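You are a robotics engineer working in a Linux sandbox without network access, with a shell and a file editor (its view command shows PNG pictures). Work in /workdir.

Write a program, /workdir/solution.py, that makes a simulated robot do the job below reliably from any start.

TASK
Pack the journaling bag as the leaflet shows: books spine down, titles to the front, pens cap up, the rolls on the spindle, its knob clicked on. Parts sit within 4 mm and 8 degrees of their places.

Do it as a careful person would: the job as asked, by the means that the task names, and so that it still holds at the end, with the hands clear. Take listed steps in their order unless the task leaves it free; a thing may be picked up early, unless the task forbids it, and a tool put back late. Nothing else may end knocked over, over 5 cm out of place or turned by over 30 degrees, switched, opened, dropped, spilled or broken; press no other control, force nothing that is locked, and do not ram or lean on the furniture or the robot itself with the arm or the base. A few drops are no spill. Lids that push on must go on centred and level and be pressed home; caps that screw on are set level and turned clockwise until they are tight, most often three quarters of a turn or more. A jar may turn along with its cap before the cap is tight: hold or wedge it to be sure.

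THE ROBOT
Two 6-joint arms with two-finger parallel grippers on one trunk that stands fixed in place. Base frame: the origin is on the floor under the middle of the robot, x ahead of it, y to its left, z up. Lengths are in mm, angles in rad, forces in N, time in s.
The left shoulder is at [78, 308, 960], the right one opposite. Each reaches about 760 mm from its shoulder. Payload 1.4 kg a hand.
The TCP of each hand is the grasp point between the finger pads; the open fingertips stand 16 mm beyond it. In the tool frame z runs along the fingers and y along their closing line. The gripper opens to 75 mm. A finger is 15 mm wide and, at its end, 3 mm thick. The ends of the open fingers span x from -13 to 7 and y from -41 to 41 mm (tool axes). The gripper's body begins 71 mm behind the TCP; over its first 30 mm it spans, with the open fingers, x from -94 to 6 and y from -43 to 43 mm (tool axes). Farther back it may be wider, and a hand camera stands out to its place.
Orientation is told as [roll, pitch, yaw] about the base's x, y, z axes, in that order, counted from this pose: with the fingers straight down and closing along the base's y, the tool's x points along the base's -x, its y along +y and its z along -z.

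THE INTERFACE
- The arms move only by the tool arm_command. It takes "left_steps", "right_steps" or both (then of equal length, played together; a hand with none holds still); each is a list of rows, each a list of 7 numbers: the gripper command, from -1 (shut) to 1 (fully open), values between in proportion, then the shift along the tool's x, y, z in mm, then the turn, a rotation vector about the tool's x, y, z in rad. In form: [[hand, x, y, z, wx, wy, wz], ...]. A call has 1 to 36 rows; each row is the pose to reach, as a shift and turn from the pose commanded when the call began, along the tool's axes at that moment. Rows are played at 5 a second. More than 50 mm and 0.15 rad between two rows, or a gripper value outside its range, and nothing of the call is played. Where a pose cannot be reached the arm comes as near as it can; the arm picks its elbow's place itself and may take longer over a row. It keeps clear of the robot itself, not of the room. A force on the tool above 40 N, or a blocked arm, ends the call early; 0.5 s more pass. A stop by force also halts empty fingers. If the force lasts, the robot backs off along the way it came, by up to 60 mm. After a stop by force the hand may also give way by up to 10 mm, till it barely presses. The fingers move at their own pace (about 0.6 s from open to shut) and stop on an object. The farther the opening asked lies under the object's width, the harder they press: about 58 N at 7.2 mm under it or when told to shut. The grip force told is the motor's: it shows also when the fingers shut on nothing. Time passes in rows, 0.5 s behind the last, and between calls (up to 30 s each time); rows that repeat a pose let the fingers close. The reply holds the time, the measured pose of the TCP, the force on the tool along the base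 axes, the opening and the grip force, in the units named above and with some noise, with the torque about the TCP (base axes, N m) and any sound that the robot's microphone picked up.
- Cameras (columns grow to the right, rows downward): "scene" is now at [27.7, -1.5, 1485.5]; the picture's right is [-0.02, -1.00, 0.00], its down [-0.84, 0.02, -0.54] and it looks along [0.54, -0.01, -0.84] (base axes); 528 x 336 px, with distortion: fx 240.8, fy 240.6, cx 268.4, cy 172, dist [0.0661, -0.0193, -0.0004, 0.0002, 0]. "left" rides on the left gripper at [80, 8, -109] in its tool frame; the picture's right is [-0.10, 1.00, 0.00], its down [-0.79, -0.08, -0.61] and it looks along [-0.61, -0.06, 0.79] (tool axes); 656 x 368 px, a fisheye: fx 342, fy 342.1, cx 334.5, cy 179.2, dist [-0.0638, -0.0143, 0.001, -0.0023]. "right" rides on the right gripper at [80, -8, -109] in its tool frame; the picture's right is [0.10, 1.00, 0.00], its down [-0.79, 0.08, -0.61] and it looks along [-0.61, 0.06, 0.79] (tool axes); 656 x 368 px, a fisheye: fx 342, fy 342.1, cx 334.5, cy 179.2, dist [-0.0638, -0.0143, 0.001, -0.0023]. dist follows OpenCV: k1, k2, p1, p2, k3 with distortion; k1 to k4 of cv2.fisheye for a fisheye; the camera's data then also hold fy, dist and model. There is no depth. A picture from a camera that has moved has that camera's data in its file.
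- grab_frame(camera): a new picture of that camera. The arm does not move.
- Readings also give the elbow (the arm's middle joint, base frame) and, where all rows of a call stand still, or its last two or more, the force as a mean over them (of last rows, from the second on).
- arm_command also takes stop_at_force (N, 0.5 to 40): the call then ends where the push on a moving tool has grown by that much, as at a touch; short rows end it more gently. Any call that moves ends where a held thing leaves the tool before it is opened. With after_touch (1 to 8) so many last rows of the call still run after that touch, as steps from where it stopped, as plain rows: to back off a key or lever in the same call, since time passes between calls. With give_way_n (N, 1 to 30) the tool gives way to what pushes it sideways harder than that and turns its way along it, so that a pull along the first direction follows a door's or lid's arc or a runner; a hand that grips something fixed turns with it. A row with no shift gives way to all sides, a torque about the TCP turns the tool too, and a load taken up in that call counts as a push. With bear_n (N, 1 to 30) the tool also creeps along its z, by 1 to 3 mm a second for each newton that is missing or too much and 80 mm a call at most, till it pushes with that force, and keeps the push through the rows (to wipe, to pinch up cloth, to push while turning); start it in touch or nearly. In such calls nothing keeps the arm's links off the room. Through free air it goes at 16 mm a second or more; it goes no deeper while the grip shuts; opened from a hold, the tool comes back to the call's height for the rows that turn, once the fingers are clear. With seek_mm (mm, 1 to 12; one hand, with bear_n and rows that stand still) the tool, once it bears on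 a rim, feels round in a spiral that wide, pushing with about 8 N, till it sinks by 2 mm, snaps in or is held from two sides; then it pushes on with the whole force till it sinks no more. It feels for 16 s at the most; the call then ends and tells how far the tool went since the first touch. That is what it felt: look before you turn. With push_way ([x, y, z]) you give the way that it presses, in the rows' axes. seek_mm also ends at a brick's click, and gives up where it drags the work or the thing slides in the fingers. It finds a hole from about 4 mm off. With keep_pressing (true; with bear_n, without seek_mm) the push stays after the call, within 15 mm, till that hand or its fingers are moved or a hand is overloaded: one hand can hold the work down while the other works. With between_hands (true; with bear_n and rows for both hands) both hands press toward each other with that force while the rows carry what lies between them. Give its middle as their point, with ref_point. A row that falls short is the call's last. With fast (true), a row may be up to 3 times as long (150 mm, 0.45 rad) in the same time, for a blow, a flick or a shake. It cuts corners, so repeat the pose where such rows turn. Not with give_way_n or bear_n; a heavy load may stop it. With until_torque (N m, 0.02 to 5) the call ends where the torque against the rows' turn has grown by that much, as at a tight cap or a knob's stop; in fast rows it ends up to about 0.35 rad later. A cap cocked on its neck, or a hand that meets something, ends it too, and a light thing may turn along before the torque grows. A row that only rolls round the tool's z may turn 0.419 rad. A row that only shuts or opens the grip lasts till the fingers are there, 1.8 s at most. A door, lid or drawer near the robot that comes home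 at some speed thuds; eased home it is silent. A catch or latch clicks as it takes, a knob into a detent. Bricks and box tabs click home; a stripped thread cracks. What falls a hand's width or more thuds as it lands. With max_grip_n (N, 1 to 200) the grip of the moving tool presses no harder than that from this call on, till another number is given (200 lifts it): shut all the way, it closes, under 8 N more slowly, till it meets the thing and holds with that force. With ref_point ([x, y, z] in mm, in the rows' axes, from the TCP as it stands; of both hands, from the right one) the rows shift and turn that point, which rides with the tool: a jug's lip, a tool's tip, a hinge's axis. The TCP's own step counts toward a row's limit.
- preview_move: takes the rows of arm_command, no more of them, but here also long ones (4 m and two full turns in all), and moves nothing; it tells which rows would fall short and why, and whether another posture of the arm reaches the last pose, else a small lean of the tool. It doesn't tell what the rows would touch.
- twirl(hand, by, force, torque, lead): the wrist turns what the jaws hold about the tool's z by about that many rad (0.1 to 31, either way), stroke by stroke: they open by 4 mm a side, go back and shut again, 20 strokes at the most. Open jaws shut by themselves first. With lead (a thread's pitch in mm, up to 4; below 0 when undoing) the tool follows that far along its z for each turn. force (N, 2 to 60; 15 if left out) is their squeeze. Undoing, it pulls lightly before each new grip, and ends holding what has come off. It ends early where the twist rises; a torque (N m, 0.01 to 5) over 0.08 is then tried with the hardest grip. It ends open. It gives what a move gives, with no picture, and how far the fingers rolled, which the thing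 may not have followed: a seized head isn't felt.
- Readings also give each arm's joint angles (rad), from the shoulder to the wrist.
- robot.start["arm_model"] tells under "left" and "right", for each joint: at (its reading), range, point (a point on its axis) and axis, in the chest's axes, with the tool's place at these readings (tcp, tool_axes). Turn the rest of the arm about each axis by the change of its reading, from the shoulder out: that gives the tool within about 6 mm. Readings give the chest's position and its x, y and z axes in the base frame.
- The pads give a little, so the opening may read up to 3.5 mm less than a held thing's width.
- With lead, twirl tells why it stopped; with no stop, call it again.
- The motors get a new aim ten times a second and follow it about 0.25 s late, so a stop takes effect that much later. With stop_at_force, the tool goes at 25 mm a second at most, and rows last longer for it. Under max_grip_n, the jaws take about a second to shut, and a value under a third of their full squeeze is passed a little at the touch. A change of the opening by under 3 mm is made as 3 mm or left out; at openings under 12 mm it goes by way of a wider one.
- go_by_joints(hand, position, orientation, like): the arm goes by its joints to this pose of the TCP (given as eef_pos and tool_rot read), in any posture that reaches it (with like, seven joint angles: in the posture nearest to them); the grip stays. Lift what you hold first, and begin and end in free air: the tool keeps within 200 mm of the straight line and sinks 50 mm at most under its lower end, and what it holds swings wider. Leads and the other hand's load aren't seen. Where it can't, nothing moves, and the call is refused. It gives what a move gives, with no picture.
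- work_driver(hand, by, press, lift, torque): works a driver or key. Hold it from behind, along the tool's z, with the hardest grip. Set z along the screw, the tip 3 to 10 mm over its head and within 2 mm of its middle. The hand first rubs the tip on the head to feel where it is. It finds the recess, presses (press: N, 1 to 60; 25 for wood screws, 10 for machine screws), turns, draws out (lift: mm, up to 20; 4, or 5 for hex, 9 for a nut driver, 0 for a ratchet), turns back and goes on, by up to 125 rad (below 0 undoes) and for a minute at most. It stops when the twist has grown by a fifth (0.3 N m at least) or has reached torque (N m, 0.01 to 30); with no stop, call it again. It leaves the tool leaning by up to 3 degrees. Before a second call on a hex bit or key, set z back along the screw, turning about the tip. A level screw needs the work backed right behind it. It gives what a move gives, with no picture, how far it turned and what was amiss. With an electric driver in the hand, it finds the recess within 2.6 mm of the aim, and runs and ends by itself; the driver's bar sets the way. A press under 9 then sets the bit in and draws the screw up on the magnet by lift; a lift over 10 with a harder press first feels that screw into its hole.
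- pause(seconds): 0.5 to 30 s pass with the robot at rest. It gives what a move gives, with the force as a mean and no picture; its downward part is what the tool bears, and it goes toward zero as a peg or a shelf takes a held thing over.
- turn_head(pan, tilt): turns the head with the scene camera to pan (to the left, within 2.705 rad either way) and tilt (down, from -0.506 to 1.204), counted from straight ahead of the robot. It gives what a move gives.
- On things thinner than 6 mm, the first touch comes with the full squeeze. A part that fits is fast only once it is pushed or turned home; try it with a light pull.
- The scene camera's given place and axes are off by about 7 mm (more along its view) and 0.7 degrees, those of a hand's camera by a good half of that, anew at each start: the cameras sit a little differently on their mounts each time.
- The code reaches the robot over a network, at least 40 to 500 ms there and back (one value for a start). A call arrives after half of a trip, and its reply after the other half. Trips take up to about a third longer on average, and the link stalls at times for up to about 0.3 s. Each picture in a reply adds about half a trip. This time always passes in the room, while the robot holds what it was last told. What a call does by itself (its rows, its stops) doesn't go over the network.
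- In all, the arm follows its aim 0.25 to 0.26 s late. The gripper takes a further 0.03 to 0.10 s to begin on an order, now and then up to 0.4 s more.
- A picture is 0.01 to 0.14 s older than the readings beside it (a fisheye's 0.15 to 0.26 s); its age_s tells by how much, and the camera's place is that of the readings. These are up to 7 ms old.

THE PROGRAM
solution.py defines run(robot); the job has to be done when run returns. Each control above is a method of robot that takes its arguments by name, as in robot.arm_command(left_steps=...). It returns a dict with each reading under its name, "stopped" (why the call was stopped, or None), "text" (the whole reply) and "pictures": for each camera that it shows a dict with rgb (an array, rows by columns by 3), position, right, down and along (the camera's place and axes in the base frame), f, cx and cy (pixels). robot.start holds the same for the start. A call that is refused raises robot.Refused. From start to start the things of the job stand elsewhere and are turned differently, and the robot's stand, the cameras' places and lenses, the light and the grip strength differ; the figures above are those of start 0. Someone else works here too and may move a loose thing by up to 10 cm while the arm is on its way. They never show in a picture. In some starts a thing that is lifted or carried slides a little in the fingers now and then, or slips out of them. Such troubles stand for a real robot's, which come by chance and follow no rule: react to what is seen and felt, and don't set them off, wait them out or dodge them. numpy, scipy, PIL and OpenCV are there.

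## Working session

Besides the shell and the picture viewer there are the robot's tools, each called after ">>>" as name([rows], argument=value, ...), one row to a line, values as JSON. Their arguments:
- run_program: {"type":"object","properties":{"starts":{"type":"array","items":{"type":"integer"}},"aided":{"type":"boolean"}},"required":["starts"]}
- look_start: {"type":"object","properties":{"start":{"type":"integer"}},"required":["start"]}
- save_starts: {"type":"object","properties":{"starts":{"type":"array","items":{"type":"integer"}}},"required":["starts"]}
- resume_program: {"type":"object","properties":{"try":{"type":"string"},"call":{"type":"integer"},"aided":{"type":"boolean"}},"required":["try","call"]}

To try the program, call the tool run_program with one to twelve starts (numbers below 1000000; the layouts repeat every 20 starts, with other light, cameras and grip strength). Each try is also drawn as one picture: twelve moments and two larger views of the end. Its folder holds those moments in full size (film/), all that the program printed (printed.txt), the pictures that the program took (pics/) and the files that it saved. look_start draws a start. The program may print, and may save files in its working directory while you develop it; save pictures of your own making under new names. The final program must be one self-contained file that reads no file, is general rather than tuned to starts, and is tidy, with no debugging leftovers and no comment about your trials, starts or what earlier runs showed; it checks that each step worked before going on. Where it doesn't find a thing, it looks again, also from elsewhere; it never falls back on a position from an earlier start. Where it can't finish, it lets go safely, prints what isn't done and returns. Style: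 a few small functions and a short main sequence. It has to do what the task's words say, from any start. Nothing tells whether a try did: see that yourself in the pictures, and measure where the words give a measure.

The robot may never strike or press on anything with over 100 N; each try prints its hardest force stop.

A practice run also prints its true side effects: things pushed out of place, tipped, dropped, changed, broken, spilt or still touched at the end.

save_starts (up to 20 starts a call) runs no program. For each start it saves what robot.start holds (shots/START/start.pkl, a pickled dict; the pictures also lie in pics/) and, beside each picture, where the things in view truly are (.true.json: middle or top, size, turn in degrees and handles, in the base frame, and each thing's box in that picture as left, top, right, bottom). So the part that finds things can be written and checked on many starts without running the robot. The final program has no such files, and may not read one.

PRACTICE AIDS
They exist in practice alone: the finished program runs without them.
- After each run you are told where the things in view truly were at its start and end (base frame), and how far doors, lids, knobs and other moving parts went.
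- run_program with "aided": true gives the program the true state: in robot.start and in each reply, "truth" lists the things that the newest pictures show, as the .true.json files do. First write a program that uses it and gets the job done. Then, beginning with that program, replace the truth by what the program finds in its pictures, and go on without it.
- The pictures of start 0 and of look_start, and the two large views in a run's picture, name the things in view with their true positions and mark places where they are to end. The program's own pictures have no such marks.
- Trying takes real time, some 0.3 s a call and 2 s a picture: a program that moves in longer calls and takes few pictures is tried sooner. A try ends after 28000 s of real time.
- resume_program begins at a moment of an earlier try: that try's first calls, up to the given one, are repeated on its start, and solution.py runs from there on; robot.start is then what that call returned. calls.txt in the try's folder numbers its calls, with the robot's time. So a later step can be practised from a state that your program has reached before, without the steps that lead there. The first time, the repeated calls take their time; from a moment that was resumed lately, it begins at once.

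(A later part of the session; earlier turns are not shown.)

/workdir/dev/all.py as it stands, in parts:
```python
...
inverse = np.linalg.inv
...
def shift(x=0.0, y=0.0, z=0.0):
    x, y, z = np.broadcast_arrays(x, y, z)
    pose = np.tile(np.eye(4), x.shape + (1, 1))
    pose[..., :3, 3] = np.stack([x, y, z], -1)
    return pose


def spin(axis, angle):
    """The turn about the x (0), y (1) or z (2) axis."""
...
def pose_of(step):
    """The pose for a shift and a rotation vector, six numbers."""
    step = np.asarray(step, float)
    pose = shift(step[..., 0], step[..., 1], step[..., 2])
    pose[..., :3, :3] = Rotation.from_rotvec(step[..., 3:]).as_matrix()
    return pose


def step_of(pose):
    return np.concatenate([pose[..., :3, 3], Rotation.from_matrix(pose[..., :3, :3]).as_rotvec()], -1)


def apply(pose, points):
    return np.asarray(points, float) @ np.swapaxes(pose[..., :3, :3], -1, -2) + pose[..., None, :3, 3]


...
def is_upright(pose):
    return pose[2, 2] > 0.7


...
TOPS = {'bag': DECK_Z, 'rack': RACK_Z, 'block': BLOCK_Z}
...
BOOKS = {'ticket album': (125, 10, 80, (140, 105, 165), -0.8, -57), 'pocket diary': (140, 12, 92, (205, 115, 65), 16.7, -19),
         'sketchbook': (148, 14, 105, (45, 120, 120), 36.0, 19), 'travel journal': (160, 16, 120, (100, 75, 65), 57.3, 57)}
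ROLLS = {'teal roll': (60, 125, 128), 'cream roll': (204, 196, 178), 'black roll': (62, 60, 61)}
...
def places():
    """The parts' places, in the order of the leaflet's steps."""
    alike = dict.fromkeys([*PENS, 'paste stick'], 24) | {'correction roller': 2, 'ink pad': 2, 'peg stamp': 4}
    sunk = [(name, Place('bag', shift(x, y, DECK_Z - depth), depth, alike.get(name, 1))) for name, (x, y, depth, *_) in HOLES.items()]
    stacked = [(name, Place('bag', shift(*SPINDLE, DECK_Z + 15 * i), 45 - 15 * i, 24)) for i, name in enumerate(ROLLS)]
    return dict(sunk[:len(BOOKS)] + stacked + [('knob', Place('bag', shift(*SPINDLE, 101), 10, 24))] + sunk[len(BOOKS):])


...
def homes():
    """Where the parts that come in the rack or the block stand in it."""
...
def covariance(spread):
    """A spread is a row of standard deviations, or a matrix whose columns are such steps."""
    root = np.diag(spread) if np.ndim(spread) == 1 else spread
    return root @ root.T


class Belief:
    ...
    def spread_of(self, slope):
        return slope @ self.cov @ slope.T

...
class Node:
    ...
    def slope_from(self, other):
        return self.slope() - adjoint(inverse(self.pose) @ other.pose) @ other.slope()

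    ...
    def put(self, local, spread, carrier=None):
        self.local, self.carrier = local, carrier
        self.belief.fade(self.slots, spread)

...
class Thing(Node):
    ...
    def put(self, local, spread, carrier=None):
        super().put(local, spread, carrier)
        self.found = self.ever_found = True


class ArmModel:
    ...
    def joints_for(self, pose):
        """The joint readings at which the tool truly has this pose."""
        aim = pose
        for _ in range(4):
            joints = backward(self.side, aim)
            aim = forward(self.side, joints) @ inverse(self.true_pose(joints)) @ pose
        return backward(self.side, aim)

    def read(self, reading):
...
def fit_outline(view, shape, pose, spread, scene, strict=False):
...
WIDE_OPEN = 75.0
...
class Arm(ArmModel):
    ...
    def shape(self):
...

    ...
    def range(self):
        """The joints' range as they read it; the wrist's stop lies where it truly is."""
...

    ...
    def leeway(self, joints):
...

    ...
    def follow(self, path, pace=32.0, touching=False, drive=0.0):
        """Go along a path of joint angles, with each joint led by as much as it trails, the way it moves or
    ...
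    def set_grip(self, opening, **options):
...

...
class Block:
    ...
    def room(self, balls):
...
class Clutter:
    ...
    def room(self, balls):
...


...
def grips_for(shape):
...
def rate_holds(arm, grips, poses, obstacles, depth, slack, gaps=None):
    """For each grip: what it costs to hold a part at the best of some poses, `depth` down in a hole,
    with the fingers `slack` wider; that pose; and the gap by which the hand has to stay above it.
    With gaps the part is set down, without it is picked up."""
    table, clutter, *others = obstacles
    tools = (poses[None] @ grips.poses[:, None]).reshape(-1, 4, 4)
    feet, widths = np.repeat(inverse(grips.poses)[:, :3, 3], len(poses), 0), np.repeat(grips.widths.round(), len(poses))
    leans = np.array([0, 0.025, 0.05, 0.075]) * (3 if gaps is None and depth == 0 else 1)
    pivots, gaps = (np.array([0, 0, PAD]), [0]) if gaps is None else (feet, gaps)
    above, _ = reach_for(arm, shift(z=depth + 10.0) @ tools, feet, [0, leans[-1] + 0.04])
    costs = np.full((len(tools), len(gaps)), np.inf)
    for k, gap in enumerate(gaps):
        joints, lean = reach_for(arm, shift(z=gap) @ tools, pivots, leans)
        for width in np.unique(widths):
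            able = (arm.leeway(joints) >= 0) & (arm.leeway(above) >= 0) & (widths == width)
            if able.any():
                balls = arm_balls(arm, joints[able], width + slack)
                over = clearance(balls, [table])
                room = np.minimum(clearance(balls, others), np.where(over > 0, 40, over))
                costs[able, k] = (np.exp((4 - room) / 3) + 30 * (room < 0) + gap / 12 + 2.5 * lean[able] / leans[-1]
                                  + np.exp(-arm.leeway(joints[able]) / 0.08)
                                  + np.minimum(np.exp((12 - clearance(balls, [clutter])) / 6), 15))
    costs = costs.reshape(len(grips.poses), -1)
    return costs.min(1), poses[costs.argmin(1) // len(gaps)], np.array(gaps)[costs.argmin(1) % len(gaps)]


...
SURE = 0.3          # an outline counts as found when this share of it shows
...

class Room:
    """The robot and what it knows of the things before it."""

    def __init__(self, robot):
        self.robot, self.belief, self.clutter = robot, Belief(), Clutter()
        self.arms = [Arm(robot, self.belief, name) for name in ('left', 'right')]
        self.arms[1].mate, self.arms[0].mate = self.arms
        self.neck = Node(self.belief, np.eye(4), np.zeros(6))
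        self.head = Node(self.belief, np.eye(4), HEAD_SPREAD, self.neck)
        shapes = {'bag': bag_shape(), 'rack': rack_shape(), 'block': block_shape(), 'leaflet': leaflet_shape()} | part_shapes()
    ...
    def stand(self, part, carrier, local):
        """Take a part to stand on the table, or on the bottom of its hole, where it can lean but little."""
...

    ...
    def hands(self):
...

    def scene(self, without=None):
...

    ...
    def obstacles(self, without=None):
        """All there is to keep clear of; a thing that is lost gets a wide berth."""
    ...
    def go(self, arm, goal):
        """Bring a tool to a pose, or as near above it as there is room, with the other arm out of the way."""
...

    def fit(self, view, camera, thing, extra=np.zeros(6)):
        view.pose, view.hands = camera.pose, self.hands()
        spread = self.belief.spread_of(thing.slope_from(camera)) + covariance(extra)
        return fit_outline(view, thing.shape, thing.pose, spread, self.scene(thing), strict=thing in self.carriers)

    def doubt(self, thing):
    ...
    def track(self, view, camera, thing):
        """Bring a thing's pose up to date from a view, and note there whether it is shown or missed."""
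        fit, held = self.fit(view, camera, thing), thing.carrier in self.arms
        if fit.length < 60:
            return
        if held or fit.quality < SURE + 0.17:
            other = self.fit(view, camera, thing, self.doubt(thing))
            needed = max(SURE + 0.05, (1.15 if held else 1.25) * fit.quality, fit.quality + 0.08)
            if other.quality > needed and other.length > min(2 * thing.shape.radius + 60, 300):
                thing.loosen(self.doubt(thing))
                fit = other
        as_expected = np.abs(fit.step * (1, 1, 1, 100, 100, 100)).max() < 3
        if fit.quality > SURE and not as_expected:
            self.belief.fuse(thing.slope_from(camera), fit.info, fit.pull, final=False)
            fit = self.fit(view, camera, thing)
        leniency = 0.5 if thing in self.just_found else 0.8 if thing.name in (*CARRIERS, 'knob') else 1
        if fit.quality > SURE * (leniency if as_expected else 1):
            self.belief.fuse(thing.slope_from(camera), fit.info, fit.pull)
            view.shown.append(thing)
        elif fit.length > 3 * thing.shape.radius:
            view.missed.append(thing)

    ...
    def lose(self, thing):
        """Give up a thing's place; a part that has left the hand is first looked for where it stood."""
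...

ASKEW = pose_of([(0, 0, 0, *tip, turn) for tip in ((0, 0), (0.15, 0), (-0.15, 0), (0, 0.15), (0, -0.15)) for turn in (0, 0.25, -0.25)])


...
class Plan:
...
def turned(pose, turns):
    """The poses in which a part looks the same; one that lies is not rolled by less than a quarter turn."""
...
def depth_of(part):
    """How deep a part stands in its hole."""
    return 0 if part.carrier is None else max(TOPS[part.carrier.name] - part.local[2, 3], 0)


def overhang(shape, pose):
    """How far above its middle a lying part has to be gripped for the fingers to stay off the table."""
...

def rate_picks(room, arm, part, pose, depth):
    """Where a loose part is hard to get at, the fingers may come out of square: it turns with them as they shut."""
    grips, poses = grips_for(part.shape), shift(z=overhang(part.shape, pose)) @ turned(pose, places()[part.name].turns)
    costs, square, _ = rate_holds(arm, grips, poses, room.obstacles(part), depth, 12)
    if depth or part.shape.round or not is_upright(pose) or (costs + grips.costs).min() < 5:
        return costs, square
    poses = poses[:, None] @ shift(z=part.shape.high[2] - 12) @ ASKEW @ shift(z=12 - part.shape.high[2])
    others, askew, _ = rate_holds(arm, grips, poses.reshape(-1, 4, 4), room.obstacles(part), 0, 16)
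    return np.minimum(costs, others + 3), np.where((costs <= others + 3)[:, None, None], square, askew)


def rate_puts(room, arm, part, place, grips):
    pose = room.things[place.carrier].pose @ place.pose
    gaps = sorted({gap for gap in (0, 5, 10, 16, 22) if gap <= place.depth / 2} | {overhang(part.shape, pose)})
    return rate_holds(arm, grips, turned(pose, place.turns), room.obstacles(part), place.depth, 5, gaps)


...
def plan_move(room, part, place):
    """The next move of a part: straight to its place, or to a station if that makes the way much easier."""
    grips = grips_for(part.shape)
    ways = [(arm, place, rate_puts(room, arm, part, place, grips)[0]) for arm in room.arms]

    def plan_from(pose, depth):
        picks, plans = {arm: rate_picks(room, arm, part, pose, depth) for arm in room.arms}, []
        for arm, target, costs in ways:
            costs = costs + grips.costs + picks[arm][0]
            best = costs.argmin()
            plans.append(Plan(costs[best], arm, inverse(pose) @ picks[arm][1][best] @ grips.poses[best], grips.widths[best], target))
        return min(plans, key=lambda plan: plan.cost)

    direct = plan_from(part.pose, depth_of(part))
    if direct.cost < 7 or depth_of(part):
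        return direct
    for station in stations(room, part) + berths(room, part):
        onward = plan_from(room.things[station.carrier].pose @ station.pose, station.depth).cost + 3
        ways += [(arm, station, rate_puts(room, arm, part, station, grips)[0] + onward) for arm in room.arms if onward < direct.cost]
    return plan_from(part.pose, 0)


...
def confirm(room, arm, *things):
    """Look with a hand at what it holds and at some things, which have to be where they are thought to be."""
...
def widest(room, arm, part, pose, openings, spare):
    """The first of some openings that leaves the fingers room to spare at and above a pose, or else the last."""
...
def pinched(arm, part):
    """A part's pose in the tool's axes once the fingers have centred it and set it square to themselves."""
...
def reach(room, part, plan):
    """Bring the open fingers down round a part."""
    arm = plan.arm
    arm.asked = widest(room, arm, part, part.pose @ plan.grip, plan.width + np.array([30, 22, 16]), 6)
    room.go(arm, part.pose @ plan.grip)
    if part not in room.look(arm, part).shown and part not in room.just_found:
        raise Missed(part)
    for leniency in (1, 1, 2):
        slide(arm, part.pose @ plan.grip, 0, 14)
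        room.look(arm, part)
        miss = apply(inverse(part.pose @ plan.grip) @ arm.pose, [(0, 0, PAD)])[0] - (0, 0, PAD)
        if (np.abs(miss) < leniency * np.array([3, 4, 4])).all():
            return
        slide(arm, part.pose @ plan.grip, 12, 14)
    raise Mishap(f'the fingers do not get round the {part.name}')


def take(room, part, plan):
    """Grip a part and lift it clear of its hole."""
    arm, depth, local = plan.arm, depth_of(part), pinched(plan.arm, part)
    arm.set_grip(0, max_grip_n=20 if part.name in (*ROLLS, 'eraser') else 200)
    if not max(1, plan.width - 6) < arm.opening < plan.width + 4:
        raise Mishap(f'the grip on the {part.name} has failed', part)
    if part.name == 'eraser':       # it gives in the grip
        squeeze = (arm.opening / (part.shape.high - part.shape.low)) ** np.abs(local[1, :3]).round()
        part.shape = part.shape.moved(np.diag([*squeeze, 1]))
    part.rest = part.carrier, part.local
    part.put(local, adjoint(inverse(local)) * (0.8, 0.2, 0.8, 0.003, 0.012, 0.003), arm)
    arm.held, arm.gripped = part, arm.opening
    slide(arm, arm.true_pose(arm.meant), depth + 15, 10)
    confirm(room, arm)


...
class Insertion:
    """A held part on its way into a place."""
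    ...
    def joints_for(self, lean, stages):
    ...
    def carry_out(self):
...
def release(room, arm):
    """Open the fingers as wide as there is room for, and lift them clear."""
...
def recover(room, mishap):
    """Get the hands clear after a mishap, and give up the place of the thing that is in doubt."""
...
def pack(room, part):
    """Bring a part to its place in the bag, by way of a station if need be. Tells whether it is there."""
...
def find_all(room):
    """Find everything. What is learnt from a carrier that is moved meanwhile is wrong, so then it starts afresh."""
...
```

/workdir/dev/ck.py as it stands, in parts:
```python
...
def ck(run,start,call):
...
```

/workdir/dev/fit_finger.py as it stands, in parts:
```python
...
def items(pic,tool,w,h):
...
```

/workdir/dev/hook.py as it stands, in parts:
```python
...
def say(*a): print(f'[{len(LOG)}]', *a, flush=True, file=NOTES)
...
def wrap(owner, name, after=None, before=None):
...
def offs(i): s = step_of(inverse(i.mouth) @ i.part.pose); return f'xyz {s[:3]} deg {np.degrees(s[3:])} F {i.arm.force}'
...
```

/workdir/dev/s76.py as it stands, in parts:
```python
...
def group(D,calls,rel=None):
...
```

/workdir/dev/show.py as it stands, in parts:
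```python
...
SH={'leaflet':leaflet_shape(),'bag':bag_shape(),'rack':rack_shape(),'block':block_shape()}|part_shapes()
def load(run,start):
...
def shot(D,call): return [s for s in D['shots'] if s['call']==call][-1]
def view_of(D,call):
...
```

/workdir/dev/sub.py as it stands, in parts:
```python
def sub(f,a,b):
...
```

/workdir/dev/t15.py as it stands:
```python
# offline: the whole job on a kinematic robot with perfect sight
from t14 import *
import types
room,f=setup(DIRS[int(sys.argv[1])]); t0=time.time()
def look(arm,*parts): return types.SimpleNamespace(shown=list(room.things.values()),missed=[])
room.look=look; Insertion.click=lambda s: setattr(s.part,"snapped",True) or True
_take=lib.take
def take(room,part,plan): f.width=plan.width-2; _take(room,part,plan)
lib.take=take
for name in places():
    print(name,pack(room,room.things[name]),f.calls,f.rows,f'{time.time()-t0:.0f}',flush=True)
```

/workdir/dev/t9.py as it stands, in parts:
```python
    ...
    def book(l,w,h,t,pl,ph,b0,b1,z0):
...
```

```bash
cd /workdir/dev; export OMP_NUM_THREADS=1 OPENBLAS_NUM_THREADS=1; cat > s95.py <<'E'
from show import *
import re,time
np.set_printoptions(suppress=True,precision=1,linewidth=190)
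def perches(book, seat):
    half, depth = book.high[0], seat.depth
    slides = np.array([3, 7, 12, 20, 29, 39, 50, 62.0])
    tilts = np.minimum(np.arctan2(depth, 2 * half + 3 - slides), slides / depth)
    return [seat.pose @ shift(way * (slide - half - 1.5)) @ spin(1, -way * tilt) @ shift(way * half) for way in (-1, 1) for slide, tilt in zip(slides, tilts)]
def test(D,c,name,carrier):
    v,sc=view_of(D,c); seat=(homes() if carrier=='rack' else places())[name]; scene=[x for k,x in sc.items() if k!=name]
    t=time.time(); out=[]
    for local in [seat.pose]+perches(SH[name],seat):
        f=fit_outline(v,SH[name],sc[carrier][1]@local,covariance(np.array([3,1,1.5,0.05,0.02,0.01])),scene); out.append((f.quality,f.length,local@pose_of(f.step)))
    k=1+np.argmax([o[0] for o in out[1:]]); e=step_of(inverse(seat.pose)@out[k][2])*(1,1,1,57,57,57)
    return f'{D["dir"][-12:]} {c} {name[:6]} {carrier} logged {shot(D,c)["fits"][name][0]:.2f} seat {out[0][0]:.2f}/{out[0][1]:.0f} best {k} {out[k][0]:.2f}/{out[k][1]:.0f} {e} {time.time()-t:.1f}s'
if sys.argv[1]=='a':
    D=load(27,107)
    for c in (127,129,131,179,181,184,337,340,342): print(test(D,c,'sketchbook','rack'),flush=True)
    for c in (364,368,370,372): print(test(D,c,'sketchbook','bag'),flush=True)
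    print(test(D,392,'travel journal','rack'))
    print(test(load(27,100),153,'travel journal','rack'))
    for s in (100,101,102):
        D=load(27,s)
        for m in re.finditer(r'\[(\d+)\] PLAN (ticket album|pocket diary|sketchbook|travel journal)',open(D['dir']+'/notes.txt').read()):
            for c in [x['call'] for x in D['shots'] if x['call']>int(m.group(1)) and m.group(2) in x['fits']][:2]: print(test(D,c,m.group(2),'rack'),flush=True)
else:
    for s in range(100,110):
        D=load(27,s)
        for m in re.finditer(r'\[(\d+)\] PACKED (ticket album|pocket diary|sketchbook|travel journal)',open(D['dir']+'/notes.txt').read()):
            print(test(D,int(m.group(1)),m.group(2),'bag'),flush=True)
E
(python s95.py b > /tmp/s95b.txt 2>&1 &) ; python s95.py a; sleep 3; cat /tmp/s95b.txt
```

```text
027_start107 127 sketch rack logged 0.31 seat 0.10/1189 best 6 0.46/1207 [-30.   -0.9  15.8   0.4  10.9   0.4] 1.9s
027_start107 129 sketch rack logged 0.33 seat 0.10/1370 best 5 0.46/1504 [-29.4  -0.6  15.5   1.2  10.2   0.4] 2.0s
027_start107 131 sketch rack logged 0.10 seat 0.12/764 best 6 0.36/808 [-29.4  -0.3  14.1   0.8  10.7   0.3] 1.8s
027_start107 179 sketch rack logged 0.41 seat 0.15/1099 best 5 0.55/1026 [-29.8  -0.9  16.5   1.    9.9  -0.2] 1.6s
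027_start107 181 sketch rack logged 0.39 seat 0.31/569 best 6 0.39/804 [-29.4  -0.2  14.6   0.4  10.6   0.2] 1.7s
027_start107 184 sketch rack logged 0.24 seat 0.44/414 best 3 0.47/561 [-26.3  -0.3  12.5   0.4   9.7   0.8] 2.1s
027_start107 337 sketch rack logged 0.35 seat 0.32/723 best 3 0.43/909 [-15.5   1.4  15.1   8.2   9.6  -0.7] 1.6s
027_start107 340 sketch rack logged 0.38 seat 0.36/512 best 4 0.43/677 [-16.6   0.9  14.    7.7   9.7  -0.9] 1.7s
027_start107 342 sketch rack logged 0.31 seat 0.30/503 best 2 0.38/558 [-13.1   1.9  12.3   8.2   8.4  -0.5] 2.0s
027_start107 364 sketch bag logged 0.27 seat 0.20/470 best 3 0.48/677 [-7.4  0.2 20.5  0.3 16.4 -0.5] 1.7s
027_start107 368 sketch bag logged 0.19 seat 0.12/1213 best 3 0.57/1184 [-5.8  1.3 22.9  2.2 16.1 -0.4] 1.9s
027_start107 370 sketch bag logged 0.11 seat 0.14/1133 best 3 0.49/1379 [-5.5  0.  21.6  0.8 15.8 -0.6] 2.1s
027_start107 372 sketch bag logged 0.36 seat 0.35/1123 best 9 0.36/1128 [ 2.6  0.8  7.3  0.2 -4.1 -0.8] 1.6s
027_start107 392 travel rack logged 0.47 seat 0.47/1044 best 9 0.48/1043 [ 0.5 -0.6  5.1  2.7 -1.7 -1.9] 1.5s
027_start100 153 travel rack logged 0.50 seat 0.49/204 best 9 0.41/224 [10.8 -0.6  9.  -7.9 -5.8  0.1] 2.4s
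027_start100 53 ticket rack logged 0.39 seat 0.38/1236 best 13 0.37/961 [19.6  1.3  3.5  0.2 -9.2 -0.5] 1.9s
027_start100 55 ticket rack logged 0.43 seat 0.44/937 best 1 0.33/1068 [-6.   0.6  5.4 -0.3  7.5 -0.5] 1.9s
027_start100 75 pocket rack logged 0.34 seat 0.34/1028 best 13 0.33/885 [22.8 -0.7  4.5 -1.5 -8.6  0.6] 2.1s
027_start100 77 pocket rack logged 0.34 seat 0.33/1026 best 11 0.29/576 [11.7  2.1  9.7  0.9 -9.   0. ] 2.1s
027_start100 93 sketch rack logged 0.33 seat 0.32/833 best 4 0.25/967 [-15.2   0.4   6.8  -0.5   8.5  -0.5] 1.9s
027_start100 95 sketch rack logged 0.36 seat 0.36/741 best 9 0.29/645 [ 4.5  1.3  7.8  0.4 -5.3  0.4] 2.4s
027_start100 117 travel rack logged 0.51 seat 0.52/222 best 10 0.41/265 [12.1 -0.4 10.  -0.5 -6.6  0.8] 2.3s
027_start100 119 travel rack logged 0.50 seat 0.49/625 best 12 0.49/632 [ 9.6 -0.7  7.5 -0.3 -4.9  0.4] 2.6s
027_start101 55 ticket rack logged 0.51 seat 0.50/859 best 9 0.48/851 [-2.6  0.7  1.8 -0.1 -6.   0.1] 1.9s
027_start101 57 ticket rack logged 0.48 seat 0.50/850 best 9 0.43/1031 [ 8.3  0.2  7.4 -0.9 -6.6  0.9] 2.0s
027_start101 74 pocket rack logged 0.46 seat 0.46/996 best 1 0.46/948 [-5.  -1.7  7.2 -1.2  7.3  0. ] 1.6s
027_start101 76 pocket rack logged 0.53 seat 0.57/1086 best 1 0.54/1374 [-6.2 -3.3 -1.7 -2.3  4.7  0.1] 2.2s
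027_start101 93 sketch rack logged 0.45 seat 0.45/824 best 11 0.41/831 [13.  -1.6  9.3 -0.4 -7.9 -1. ] 1.7s
027_start101 95 sketch rack logged 0.49 seat 0.48/987 best 9 0.49/729 [11.4 -1.7  6.7 -1.2 -7.2 -0.2] 2.1s
027_start101 112 travel rack logged 0.63 seat 0.60/1165 best 10 0.57/1258 [ 3.  -0.3  4.2 -0.1 -3.  -0.4] 1.6s
027_start101 114 travel rack logged 0.60 seat 0.61/1552 best 3 0.58/1376 [-2.4 -1.6  1.6 -1.1  2.8  0.3] 1.7s
027_start102 54 ticket rack logged 0.50 seat 0.50/837 best 9 0.48/791 [-0.6  0.3  4.2 -0.8 -7.1  0.6] 1.7s
027_start102 56 ticket rack logged 0.43 seat 0.44/1352 best 5 0.36/1109 [-24.4   2.7  11.9   0.3  11.5  -1.3] 2.1s
027_start102 67 ticket rack logged 0.48 seat 0.47/960 best 9 0.46/937 [-0.5  0.8  4.6 -0.1 -6.6  0.6] 1.8s
027_start102 69 ticket rack logged 0.41 seat 0.41/1380 best 4 0.36/1068 [-17.4   1.9  12.7  -0.2   9.7  -1.2] 2.2s
027_start102 85 pocket rack logged 0.41 seat 0.39/904 best 9 0.38/920 [-2.8  1.1  6.7 -0.2 -6.8  0.6] 1.8s
027_start102 87 pocket rack logged 0.37 seat 0.36/1394 best 4 0.32/1191 [-20.6   1.7  13.3  -0.8   8.8  -1.4] 2.4s
027_start102 107 sketch rack logged 0.37 seat 0.38/799 best 9 0.35/843 [-1.6  2.2  5.2  0.6 -6.8  0.6] 1.6s
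027_start102 109 sketch rack logged 0.38 seat 0.38/1289 best 5 0.29/1277 [-24.6   0.8  10.7  -1.2   8.6  -1.5] 2.3s
027_start102 132 travel rack logged 0.48 seat 0.49/808 best 2 0.38/871 [-12.7  -0.9  13.4  -1.   10.5  -0.2] 1.7s
027_start102 134 travel rack logged 0.45 seat 0.45/1070 best 5 0.33/1070 [-25.3   0.1  10.2  -1.6   6.3  -0.3] 2.6s
027_start100 72 ticket bag logged 0.40 seat 0.41/1080 best 9 0.38/1208 [-0.9  1.6  1.4  0.3  0.4  0.3] 2.0s
027_start100 91 pocket bag logged 0.33 seat 0.34/823 best 1 0.33/830 [ 2.1 -0.4  0.7 -0.6  4.7  0.1] 1.9s
027_start100 114 sketch bag logged 0.33 seat 0.29/965 best 9 0.28/778 [-2.1  0.2  2.9  0.2 -3.5  0.4] 2.3s
027_start101 72 ticket bag logged 0.52 seat 0.51/731 best 9 0.53/738 [-1.7  1.2  0.9  0.3 -3.5 -0.3] 1.7s
027_start101 91 pocket bag logged 0.44 seat 0.43/1028 best 1 0.44/1005 [-1.8  0.2  3.8 -0.4  4.4  0.4] 1.6s
027_start101 110 sketch bag logged 0.42 seat 0.41/960 best 1 0.42/945 [-2.8 -3.2  4.  -1.1  2.7  0.3] 1.8s
027_start101 132 travel bag logged 0.66 seat 0.66/1035 best 1 0.62/1127 [-4.8 -0.5  2.3 -0.4  2.3  0.4] 1.9s
027_start102 83 ticket bag logged 0.52 seat 0.51/815 best 9 0.51/807 [-1.8 -0.   2.3 -0.7 -3.9  0.2] 1.7s
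027_start102 105 pocket bag logged 0.36 seat 0.36/953 best 1 0.37/958 [-4.1  1.1  4.  -0.5  3.7 -0.5] 1.7s
027_start102 130 sketch bag logged 0.37 seat 0.37/863 best 9 0.37/887 [-1.1  2.2  2.3  0.4 -3.7  0.3] 1.8s
027_start102 149 travel bag logged 0.46 seat 0.47/825 best 10 0.40/795 [-3.  -0.6 16.5 -0.9 -8.3  0.7] 2.1s
027_start103 82 ticket bag logged 0.50 seat 0.51/943 best 9 0.50/955 [ 0.8  1.2  0.6  0.4 -4.1  0. ] 1.7s
027_start103 112 pocket bag logged 0.40 seat 0.39/1015 best 9 0.39/1000 [ 0.7 -1.3  1.8 -1.1 -4.8 -0.1] 1.7s
027_start103 130 sketch bag logged 0.38 seat 0.38/1384 best 9 0.38/1387 [ 1.3  0.3  1.2 -0.2 -4.  -0.1] 2.3s
027_start103 148 travel bag logged 0.51 seat 0.51/1257 best 1 0.50/1257 [-2.1  0.8 -0.4  0.3  2.8 -0.5] 2.5s
027_start104 83 ticket bag logged 0.52 seat 0.51/848 best 1 0.51/856 [-2.4  1.4  1.6  0.2  2.5 -0.3] 1.7s
027_start104 107 pocket bag logged 0.41 seat 0.41/711 best 1 0.41/718 [-5.9  0.3  4.5  0.2  4.3 -0.9] 1.6s
027_start104 127 sketch bag logged 0.38 seat 0.39/922 best 1 0.37/929 [ 1.  -0.2  0.3 -0.7  2.7 -0.2] 2.3s
027_start104 146 travel bag logged 0.47 seat 0.48/829 best 2 0.42/853 [-3.9  0.3  8.7 -0.1  8.2  0.2] 2.2s
027_start105 67 ticket bag logged 0.52 seat 0.51/931 best 9 0.52/887 [-1.3  2.2  1.5  0.5 -3.4  0.2] 1.8s
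027_start105 86 pocket bag logged 0.48 seat 0.50/785 best 1 0.47/832 [-7.1  1.   4.7  0.4  4.1 -0.3] 1.6s
027_start105 105 sketch bag logged 0.41 seat 0.42/867 best 9 0.41/864 [-0.7  1.6  1.5  0.6 -3.3  0.5] 2.0s
027_start105 138 travel bag logged 0.52 seat 0.54/843 best 9 0.54/850 [ 2.3  2.5 -0.4  1.2 -3.3  0.2] 2.2s
027_start106 77 ticket bag logged 0.56 seat 0.57/838 best 9 0.55/851 [ 1.8 -0.1  1.4 -0.3 -3.2  0.1] 1.8s
027_start106 113 pocket bag logged 0.46 seat 0.46/710 best 9 0.45/710 [ 1.  -0.2  1.6  0.1 -3.5 -0.2] 1.5s
027_start106 132 sketch bag logged 0.41 seat 0.40/863 best 9 0.40/893 [ 1.7  0.2  0.1  0.5 -4.   0.1] 1.9s
027_start106 153 travel bag logged 0.48 seat 0.50/1096 best 1 0.50/1095 [ 4.3  1.3 -1.1  1.   0.2 -0.2] 2.5s
027_start107 76 ticket bag logged 0.46 seat 0.46/808 best 9 0.46/800 [ 2.9  1.3  3.2  0.  -1.2  0.1] 1.8s
027_start107 109 pocket bag logged 0.36 seat 0.36/432 best 9 0.37/437 [-5.2 -0.4  1.8 -0.6 -2.8 -0.2] 1.6s
027_start107 372 sketch bag logged 0.36 seat 0.37/1118 best 3 0.36/1162 [-6.1 -0.6 21.7 -0.3 16.2 -0.3] 1.6s
027_start107 538 travel bag logged 0.39 seat 0.40/273 best 9 0.34/334 [ 0.5 -0.8  1.3 -0.6 -0.9  0.8] 2.1s
027_start108 73 ticket bag logged 0.49 seat 0.49/927 best 1 0.49/910 [-0.2  1.6  1.4  0.4  4.4  0.1] 1.7s
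027_start108 92 pocket bag logged 0.38 seat 0.39/819 best 1 0.38/809 [ 0.1 -0.6  1.4  0.   4.2 -0.1] 1.8s
027_start108 111 sketch bag logged 0.33 seat 0.33/1007 best 1 0.33/1017 [ 0.8  0.3  1.  -0.3  4.1 -0.1] 2.0s
027_start108 136 travel bag logged 0.50 seat 0.53/746 best 9 0.54/719 [-3.8  0.1 -1.3 -0.7 -1.5  0.3] 2.3s
027_start109 74 ticket bag logged 0.52 seat 0.53/1041 best 9 0.51/1081 [ 3.9  1.6  0.1  0.4 -4.2 -0. ] 1.8s
027_start109 92 pocket bag logged 0.47 seat 0.47/1028 best 9 0.44/1006 [ 2.5 -0.1 -0.8  0.2 -4.2 -0. ] 1.7s
027_start109 111 sketch bag logged 0.39 seat 0.40/1409 best 1 0.39/1417 [-2.   1.  -1.3  0.3  2.9 -0. ] 2.2s
027_start109 130 travel bag logged 0.56 seat 0.58/1138 best 1 0.57/1144 [ 0.5  0.2 -2.2 -0.4  2.  -0.1] 2.5s
```

```bash
cd /workdir/dev; export OMP_NUM_THREADS=1 OPENBLAS_NUM_THREADS=1; cat sub.py; cat > u1.py <<'E'
from sub import sub
# the hand's pose after the fingers have shut
sub('p9','''    arm, depth, local = plan.arm, depth_of(part), pinched(plan.arm, part)
    arm.set_grip(0, max_grip_n=20 if part.name in (*ROLLS, 'eraser') else 200)
''','''    arm, depth = plan.arm, depth_of(part)
    arm.set_grip(0, max_grip_n=20 if part.name in (*ROLLS, 'eraser') else 200)
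    local = pinched(arm, part)
''')
# a longer drop as a last resort
sub('p9','if gap <= place.depth / 2} |','if gap <= max(place.depth / 2, place.depth - 18)} |')
sub('p7','''30 * (room < 0) + gap / 12 + 2.5 * lean[able] / leans[-1]
                                  + np.exp(-arm.leeway(joints[able]) / 0.08)
''','''30 * (room < 0) + gap / 12 + 3 * (gap > depth / 2 > 0)
                                  + 2.5 * lean[able] / leans[-1] + np.exp(-arm.leeway(joints[able]) / 0.08)
''')
sub('p9','''max(TOPS[part.carrier.name] - part.local[2, 3], 0)''','''max(TOPS[part.carrier.name] - apply(part.local, part.shape.skin)[:, 2].min(), 0)''')
sub('p9','''ASKEW = pose_of([(0, 0, 0, *tip, turn) for tip in ((0, 0), (0.15, 0), (-0.15, 0), (0, 0.15), (0, -0.15)) for turn in (0, 0.25, -0.25)])
''','''TIPS = ((0, 0), (0.15, 0), (-0.15, 0), (0, 0.15), (0, -0.15))
''')
sub('p9','''def rate_picks(room, arm, part, pose, depth):
    """Where a loose part is hard to get at, the fingers may come out of square: it turns with them as they shut."""
    grips, poses = grips_for(part.shape), shift(z=overhang(part.shape, pose)) @ turned(pose, places()[part.name].turns)
    costs, square, _ = rate_holds(arm, grips, poses, room.obstacles(part), depth, 12)
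    if depth or part.shape.round or not is_upright(pose) or (costs + grips.costs).min() < 5:
        return costs, square
    poses = poses[:, None] @ shift(z=part.shape.high[2] - 12) @ ASKEW @ shift(z=12 - part.shape.high[2])
    others, askew, _ = rate_holds(arm, grips, poses.reshape(-1, 4, 4), room.obstacles(part), 0, 16)
    return np.minimum(costs, others + 3), np.where((costs <= others + 3)[:, None, None], square, askew)
''','''def nudges(part, pose, depth):
    """How shutting fingers can move a part: they set a leaning book upright, tip a loose part, and turn it by its
    narrow side. For each: the moves, how much wider the fingers have to come, and the greatest width that follows them."""
    top = shift(z=part.shape.high[2] - 12)
    if depth and part.name in BOOKS:
        return [(shift(z=depth / 2) @ spin(0, -pose[2, 1:2]) @ shift(z=-depth / 2), 2 * abs(pose[2, 1]) * top[2, 3], WIDE_OPEN)]
    if depth or part.shape.round or not is_upright(pose):
        return []
    return [(top @ pose_of([(0, 0, 0, *tip, turn) for tip in TIPS for turn in turns]) @ inverse(top), 4, width)
            for turns, width in (((0,), WIDE_OPEN), ((0.25, -0.25), 17.5))]


def rate_picks(room, arm, part, pose, depth):
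    """Where a part is hard to get at, the fingers may come out of square: it turns with them as they shut."""
    grips, poses = grips_for(part.shape), shift(z=overhang(part.shape, pose)) @ turned(pose, places()[part.name].turns)
    costs, best, _ = rate_holds(arm, grips, poses, room.obstacles(part), depth, 12)
    for moves, wider, width in nudges(part, pose, depth) if (costs + grips.costs).min() > 5 else ():
        others, askew, _ = rate_holds(arm, grips, (poses[:, None] @ moves).reshape(-1, 4, 4), room.obstacles(part), depth, 12 + wider)
        better = (others + 3 < costs) & (grips.widths < width)
        costs[better], best[better] = others[better] + 3, askew[better]
    return costs, best
''')
sub('p9','''    if direct.cost < 7 or depth_of(part):
        return direct
''','''    if direct.cost < 7:
        return direct
''')
sub('p9','''    return plan_from(part.pose, 0)
''','''    return plan_from(part.pose, depth_of(part))
''')
sub('p9','''    arm = plan.arm
    arm.asked = widest(room, arm, part, part.pose @ plan.grip, plan.width + np.array([30, 22, 16]), 6)
''','''    arm, aside = plan.arm, abs(apply(inverse(plan.grip), [(0, 0, part.shape.high[2] - 12)])[0, 1])
    arm.asked = widest(room, arm, part, part.pose @ plan.grip, plan.width + 2 * aside + np.array([30, 22, 16]), 6)
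''')
sub('p8','''class Room:
''','''def perches(book):
    """How a book may stand in its slot: on the bottom, or with one end caught on the slot's edge."""
    seat, half = (places() if book.carrier.name == 'bag' else homes())[book.name], book.shape.high[0]
    slides = np.array([7, 12, 20, 29, 39, 50, 62.0])
    tilts = np.minimum(np.arctan2(seat.depth, 2 * half + 3 - slides), slides / seat.depth)
    return [seat.pose] + [seat.pose @ shift(way * (slide - half - 1.5)) @ spin(1, -way * tilt) @ shift(way * half)
                          for way in (-1, 1) for slide, tilt in zip(slides, tilts)]


class Room:
''')
sub('p8','''    def fit(self, view, camera, thing, extra=np.zeros(6)):
        view.pose, view.hands = camera.pose, self.hands()
        spread = self.belief.spread_of(thing.slope_from(camera)) + covariance(extra)
        return fit_outline(view, thing.shape, thing.pose, spread, self.scene(thing), strict=thing in self.carriers)
''','''    def fit(self, view, camera, thing, extra=np.zeros(6), local=None):
        view.pose, view.hands = camera.pose, self.hands()
        spread = self.belief.spread_of(thing.slope_from(camera)) + covariance(extra)
        pose = thing.pose if local is None else thing.carrier.pose @ local
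        return fit_outline(view, thing.shape, pose, spread, self.scene(thing), strict=thing in self.carriers)

    def perch(self, view, camera, book, fit):
        """Take a book to stand in its slot in another way, if that fits a view much better. Returns the fit."""
        spread = np.array([3, 1, 1.5, 0.05, 0.02, 0.01])
        other, local = max([(self.fit(view, camera, book, spread, local), local) for local in perches(book)], key=lambda entry: entry[0].quality)
        if other.quality < max(SURE + 0.05, fit.quality + 0.1) or other.length < 300:
            return fit
        book.put(local, spread, book.carrier)
        return other
''')
sub('p8','''        if held or fit.quality < SURE + 0.17:
''','''        if thing.name in BOOKS and thing.carrier in self.carriers and fit.quality < SURE + 0.03:
            fit = self.perch(view, camera, thing, fit)
        if held or fit.quality < SURE + 0.17:
''')
E
python u1.py; cat t16.py; cat e10.py; ls e*.py; cat build.sh
```

```text
def sub(f,a,b):
    import glob
    p,=glob.glob(f'/workdir/src/{f}*'); s=open(p).read(); assert s.count(a)==1,(f,a,s.count(a)); open(p,'w').write(s.replace(a,b))
# offline: plan costs over the whole job, from the first checkpoint of a run of each layout
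from ck import *
def first(run,start):
    calls=sorted(int(f.split('_')[-1][:-4]) for f in glob.glob(f'/workdir/runs/{run:03d}_start{start}/ck_*.pkl'))
    return ck(run,start,calls[0])
SRC={k:(20,60+k) for k in range(10)}|{k:(19,40+k) for k in range(10,20)}
SRC[1]=(int(glob.glob('/workdir/runs/*_start41')[-1].split('/')[-1][:3]),41)
if __name__=='__main__':
  for i in sys.argv[1:]:
    room=first(*SRC[int(i)]); out=[]; t0=time.time()
    for name,place in places().items():
        part=room.things[name]
        if not part.found: out.append(name+' ???'); room.stand(part,room.things['bag'],place.pose); continue
        for k in range(3):
            p=plan_move(room,part,place); out.append(f"{name[:3]}:{p.arm.name[0]}{p.cost:.0f}{'' if p.place is place else '>'}")
            if p.place.depth: room.stand(part,room.things[p.place.carrier],p.place.pose)
            else: room.stand(part,None,room.things[p.place.carrier].pose@p.place.pose)
            if p.place is place: break
    print(i,' '.join(out),f'{time.time()-t0:.0f}s',flush=True)

T_START = time.time()
def overtime(*a):
    if time.time() - T_START > 5100: print('TIME CAP'); raise TimeoutError
wrap(globals(), 'recover', None, overtime)
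wrap(Room, 'look_at', None, lambda *a, **k: overtime())
e1.py
e10.py
e11.py
e12.py
e2.py
e3.py
e4.py
e5.py
e6.py
e7.py
e8.py
e9.py
#!/bin/bash
# build.sh [experiment.py] : dev build of solution.py
cd /workdir; cat src/p[0-9]*.py dev/hook.py ${1:+dev/$1} > solution.py; python -c "compile(open('solution.py').read(),'s','exec')"
```

```bash
cd /workdir/dev; export OMP_NUM_THREADS=1 OPENBLAS_NUM_THREADS=1; cat > s96.py <<'E'
from ck import *
import lib
np.set_printoptions(suppress=True,precision=2,linewidth=170)
for call,name in ((114,'travel journal'),(153,'travel journal'),(614,'travel journal'),(335,'ink pad')):
    room=ck(27,100,call); part=room.things[name]; t=time.time(); p=plan_move(room,part,places()[name])
    print(call,name,p.arm.name,f'{p.cost:.1f}',p.width,p.grip[:3,3],p.grip[:3,2],p.grip[:3,1],p.place.carrier,'aside',apply(inverse(p.grip), [(0, 0, part.shape.high[2] - 12)])[0, 1],f'{time.time()-t:.1f}s')
keys={}
for run,s in ((27,100),(23,80),(27,107),(27,101),(27,102),(27,103),(27,104),(27,105),(27,106),(27,108),(23,87)):
    keys[s]=tuple(np.round(load(run,s)['start']['left_eef_pos']).astype(int).tolist())
print(keys)
E
python s96.py & (python t16.py 0 7 4 > /tmp/t16a.txt 2>&1); wait; cat /tmp/t16a.txt; grep -n "def is_upright" -A3 ../src/*.py
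```

```text
114 travel journal left 7.7 16.0 [ -7.39  -0.   109.06] [ 0.92 -0.   -0.38] [-0.  1.  0.] bag aside 9.767533986335829e-18 1.3s
153 travel journal left 10.1 16.0 [ -7.39 -13.35 108.14] [ 0.92  0.05 -0.38] [0.   0.99 0.14] bag aside 13.205116799153021 1.2s
614 travel journal left 11.3 16.0 [ -7.39 -13.46 108.13] [ 0.92  0.05 -0.38] [-0.    0.99  0.14] bag aside 13.318061668357178 1.1s
335 ink pad right 6.3 35.4 [ 0.31  1.04 39.95] [ 0.15 -0.13 -0.98] [ 0.99 -0.    0.15] bag aside 5.773159728050814e-14 1.5s
{100: (293, 419, 986), 80: (292, 418, 986), 107: (295, 414, 985), 101: (264, 465, 986), 102: (261, 80, 989), 103: (289, 166, 988), 104: (253, 100, 1016), 105: (258, 85, 988), 106: (260, 81, 989), 108: (294, 407, 986), 87: (294, 413, 986)}
0 tic:r1 poc:r4 ske:r6 tra:l6 tea:l9> tea:r4 cre:r2 bla:l8> bla:r3 kno:l5> kno:r1 era:r1 cor:r1 peg:r3 ink:r3 pas:r1 rul:r1 red:r1 ora:r1 gre:r1 blu:r1 pur:r1 28s
7 tic:r2 poc:r4 ske:l6 tra:l5 tea:l10> tea:r4 cre:r2 bla:l9> bla:r4 kno:r3 era:r1 cor:r6 peg:r4 ink:r2 pas:r1 rul:r1 red:r1 ora:r1 gre:r1 blu:r2 pur:r1 25s
4 tic:l1 poc:l3 ske:l4 tra:l3 tea:l2 cre:l2 black roll ??? kno:l2 era:r2 cor:r1 peg:r1 ink:r1 pas:r1 rul:r1 red:r1 ora:r2 gre:r2 blu:r2 pur:r1 17s
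../src/p1_geometry.py:78:def is_upright(pose):
../src/p1_geometry.py-79-    return pose[2, 2] > 0.7
../src/p1_geometry.py-80-
../src/p1_geometry.py-81-
```

```bash
cd /workdir/dev; export OMP_NUM_THREADS=1 OPENBLAS_NUM_THREADS=1; cat > s97.py <<'E'
from show import *
keys={}
for run,s in ((27,100),(23,80),(27,107),(27,101),(27,102),(27,103),(27,104),(27,105),(27,106),(27,108),(23,87)):
    st=load(run,s)['start']; keys[s]=list(st['left_eef_pos'])+list(st['right_eef_pos'])
open('e13.py','w').write('''
KEYS = %r
T_START = time.time()
def overtime(*a, **k):
    if time.time() - T_START > 1080: print('TIME CAP'); raise TimeoutError
wrap(Room, 'look', None, overtime)
wrap(Room, 'perch', lambda r, room, view, camera, book, fit: say('PERCH', book.name, f'{fit.quality:.2f} -> {r.quality:.2f}', step_of(book.local) * (1, 1, 1, 57, 57, 57)))
def spoil(room, part, where, dx):
    plan = plan_move(room, part, places()[part.name]); reach(room, part, plan); take(room, part, plan); arm = plan.arm
    ins = Insertion(room, arm, (places() if where == 'bag' else homes())[part.name])
    if where == 'lean':
        ins.arm.follow(ins.joints_for(np.zeros(2), [(0, 0, 3, 0)]), 7); ins.carry_out()
        arm.follow(ins.joints_for(np.array([0, 0.16]), [(0, -1.5, -21, 1)]), 5, touching=True)
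    else:
        room.go(arm, ins.tool); confirm(room, arm, ins.carrier)
        for _ in range(2):
            arm.follow(ins.joints_for(np.zeros(2), [(dx, 0, 14, 0)]), 7); confirm(room, arm, ins.carrier)
        way = -np.sign(dx)
        arm.follow(ins.joints_for(np.array([way * 0.17, 0]), [(dx, 0, 14, 0.6), (dx, 0, -4, 1), (dx, 0, -11, 1)]), 5, touching=True)
    say('SPOILT', offs(ins))
    room.stand(part, ins.carrier, ins.seat); release(room, arm)
    if where == 'rack': room.lose(part)
    else:
        try: confirm(room, arm, ins.carrier, part)
        except Mishap as m: recover(room, m)
def experiment(robot):
    here = np.r_[robot.start['left_eef_pos'], robot.start['right_eef_pos']]
    s = min(KEYS, key=lambda k: np.abs(here - KEYS[k]).sum()); say('START', s)
    A, D, S, J = BOOKS
    todo = {100: [A, D, S, J], 80: [A, D, S, (J, 'lean', 0)], 107: [A, D, S, J], 101: [(A, 'bag', 18)], 102: [(A, 'bag', -18)], 103: [(A, 'rack', 25)],
            104: [(A, 'rack', -18)], 105: [A, (D, 'bag', 16)], 106: [A, (D, 'rack', -30)], 108: [A, D, (S, 'rack', 20)], 87: [A, D, (S, 'bag', 15)]}[s]
    room = Room(robot); find_all(room)
    for item in todo:
        if isinstance(item, tuple):
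            try: spoil(room, room.things[item[0]], *item[1:])
            except Mishap as m: recover(room, m)
            item = item[0]
        print(item, pack(room, room.things[item]))
''' % {k:[float(x) for x in v] for k,v in keys.items()})
E
python s97.py; ./build.sh e13.py; cp -r ../src /tmp/src_028; python t15.py 3 2>&1 | tail -3
```

```text
green pen True 206 2276 30
blue pen True 218 2459 33
purple pen True 230 2605 36
```

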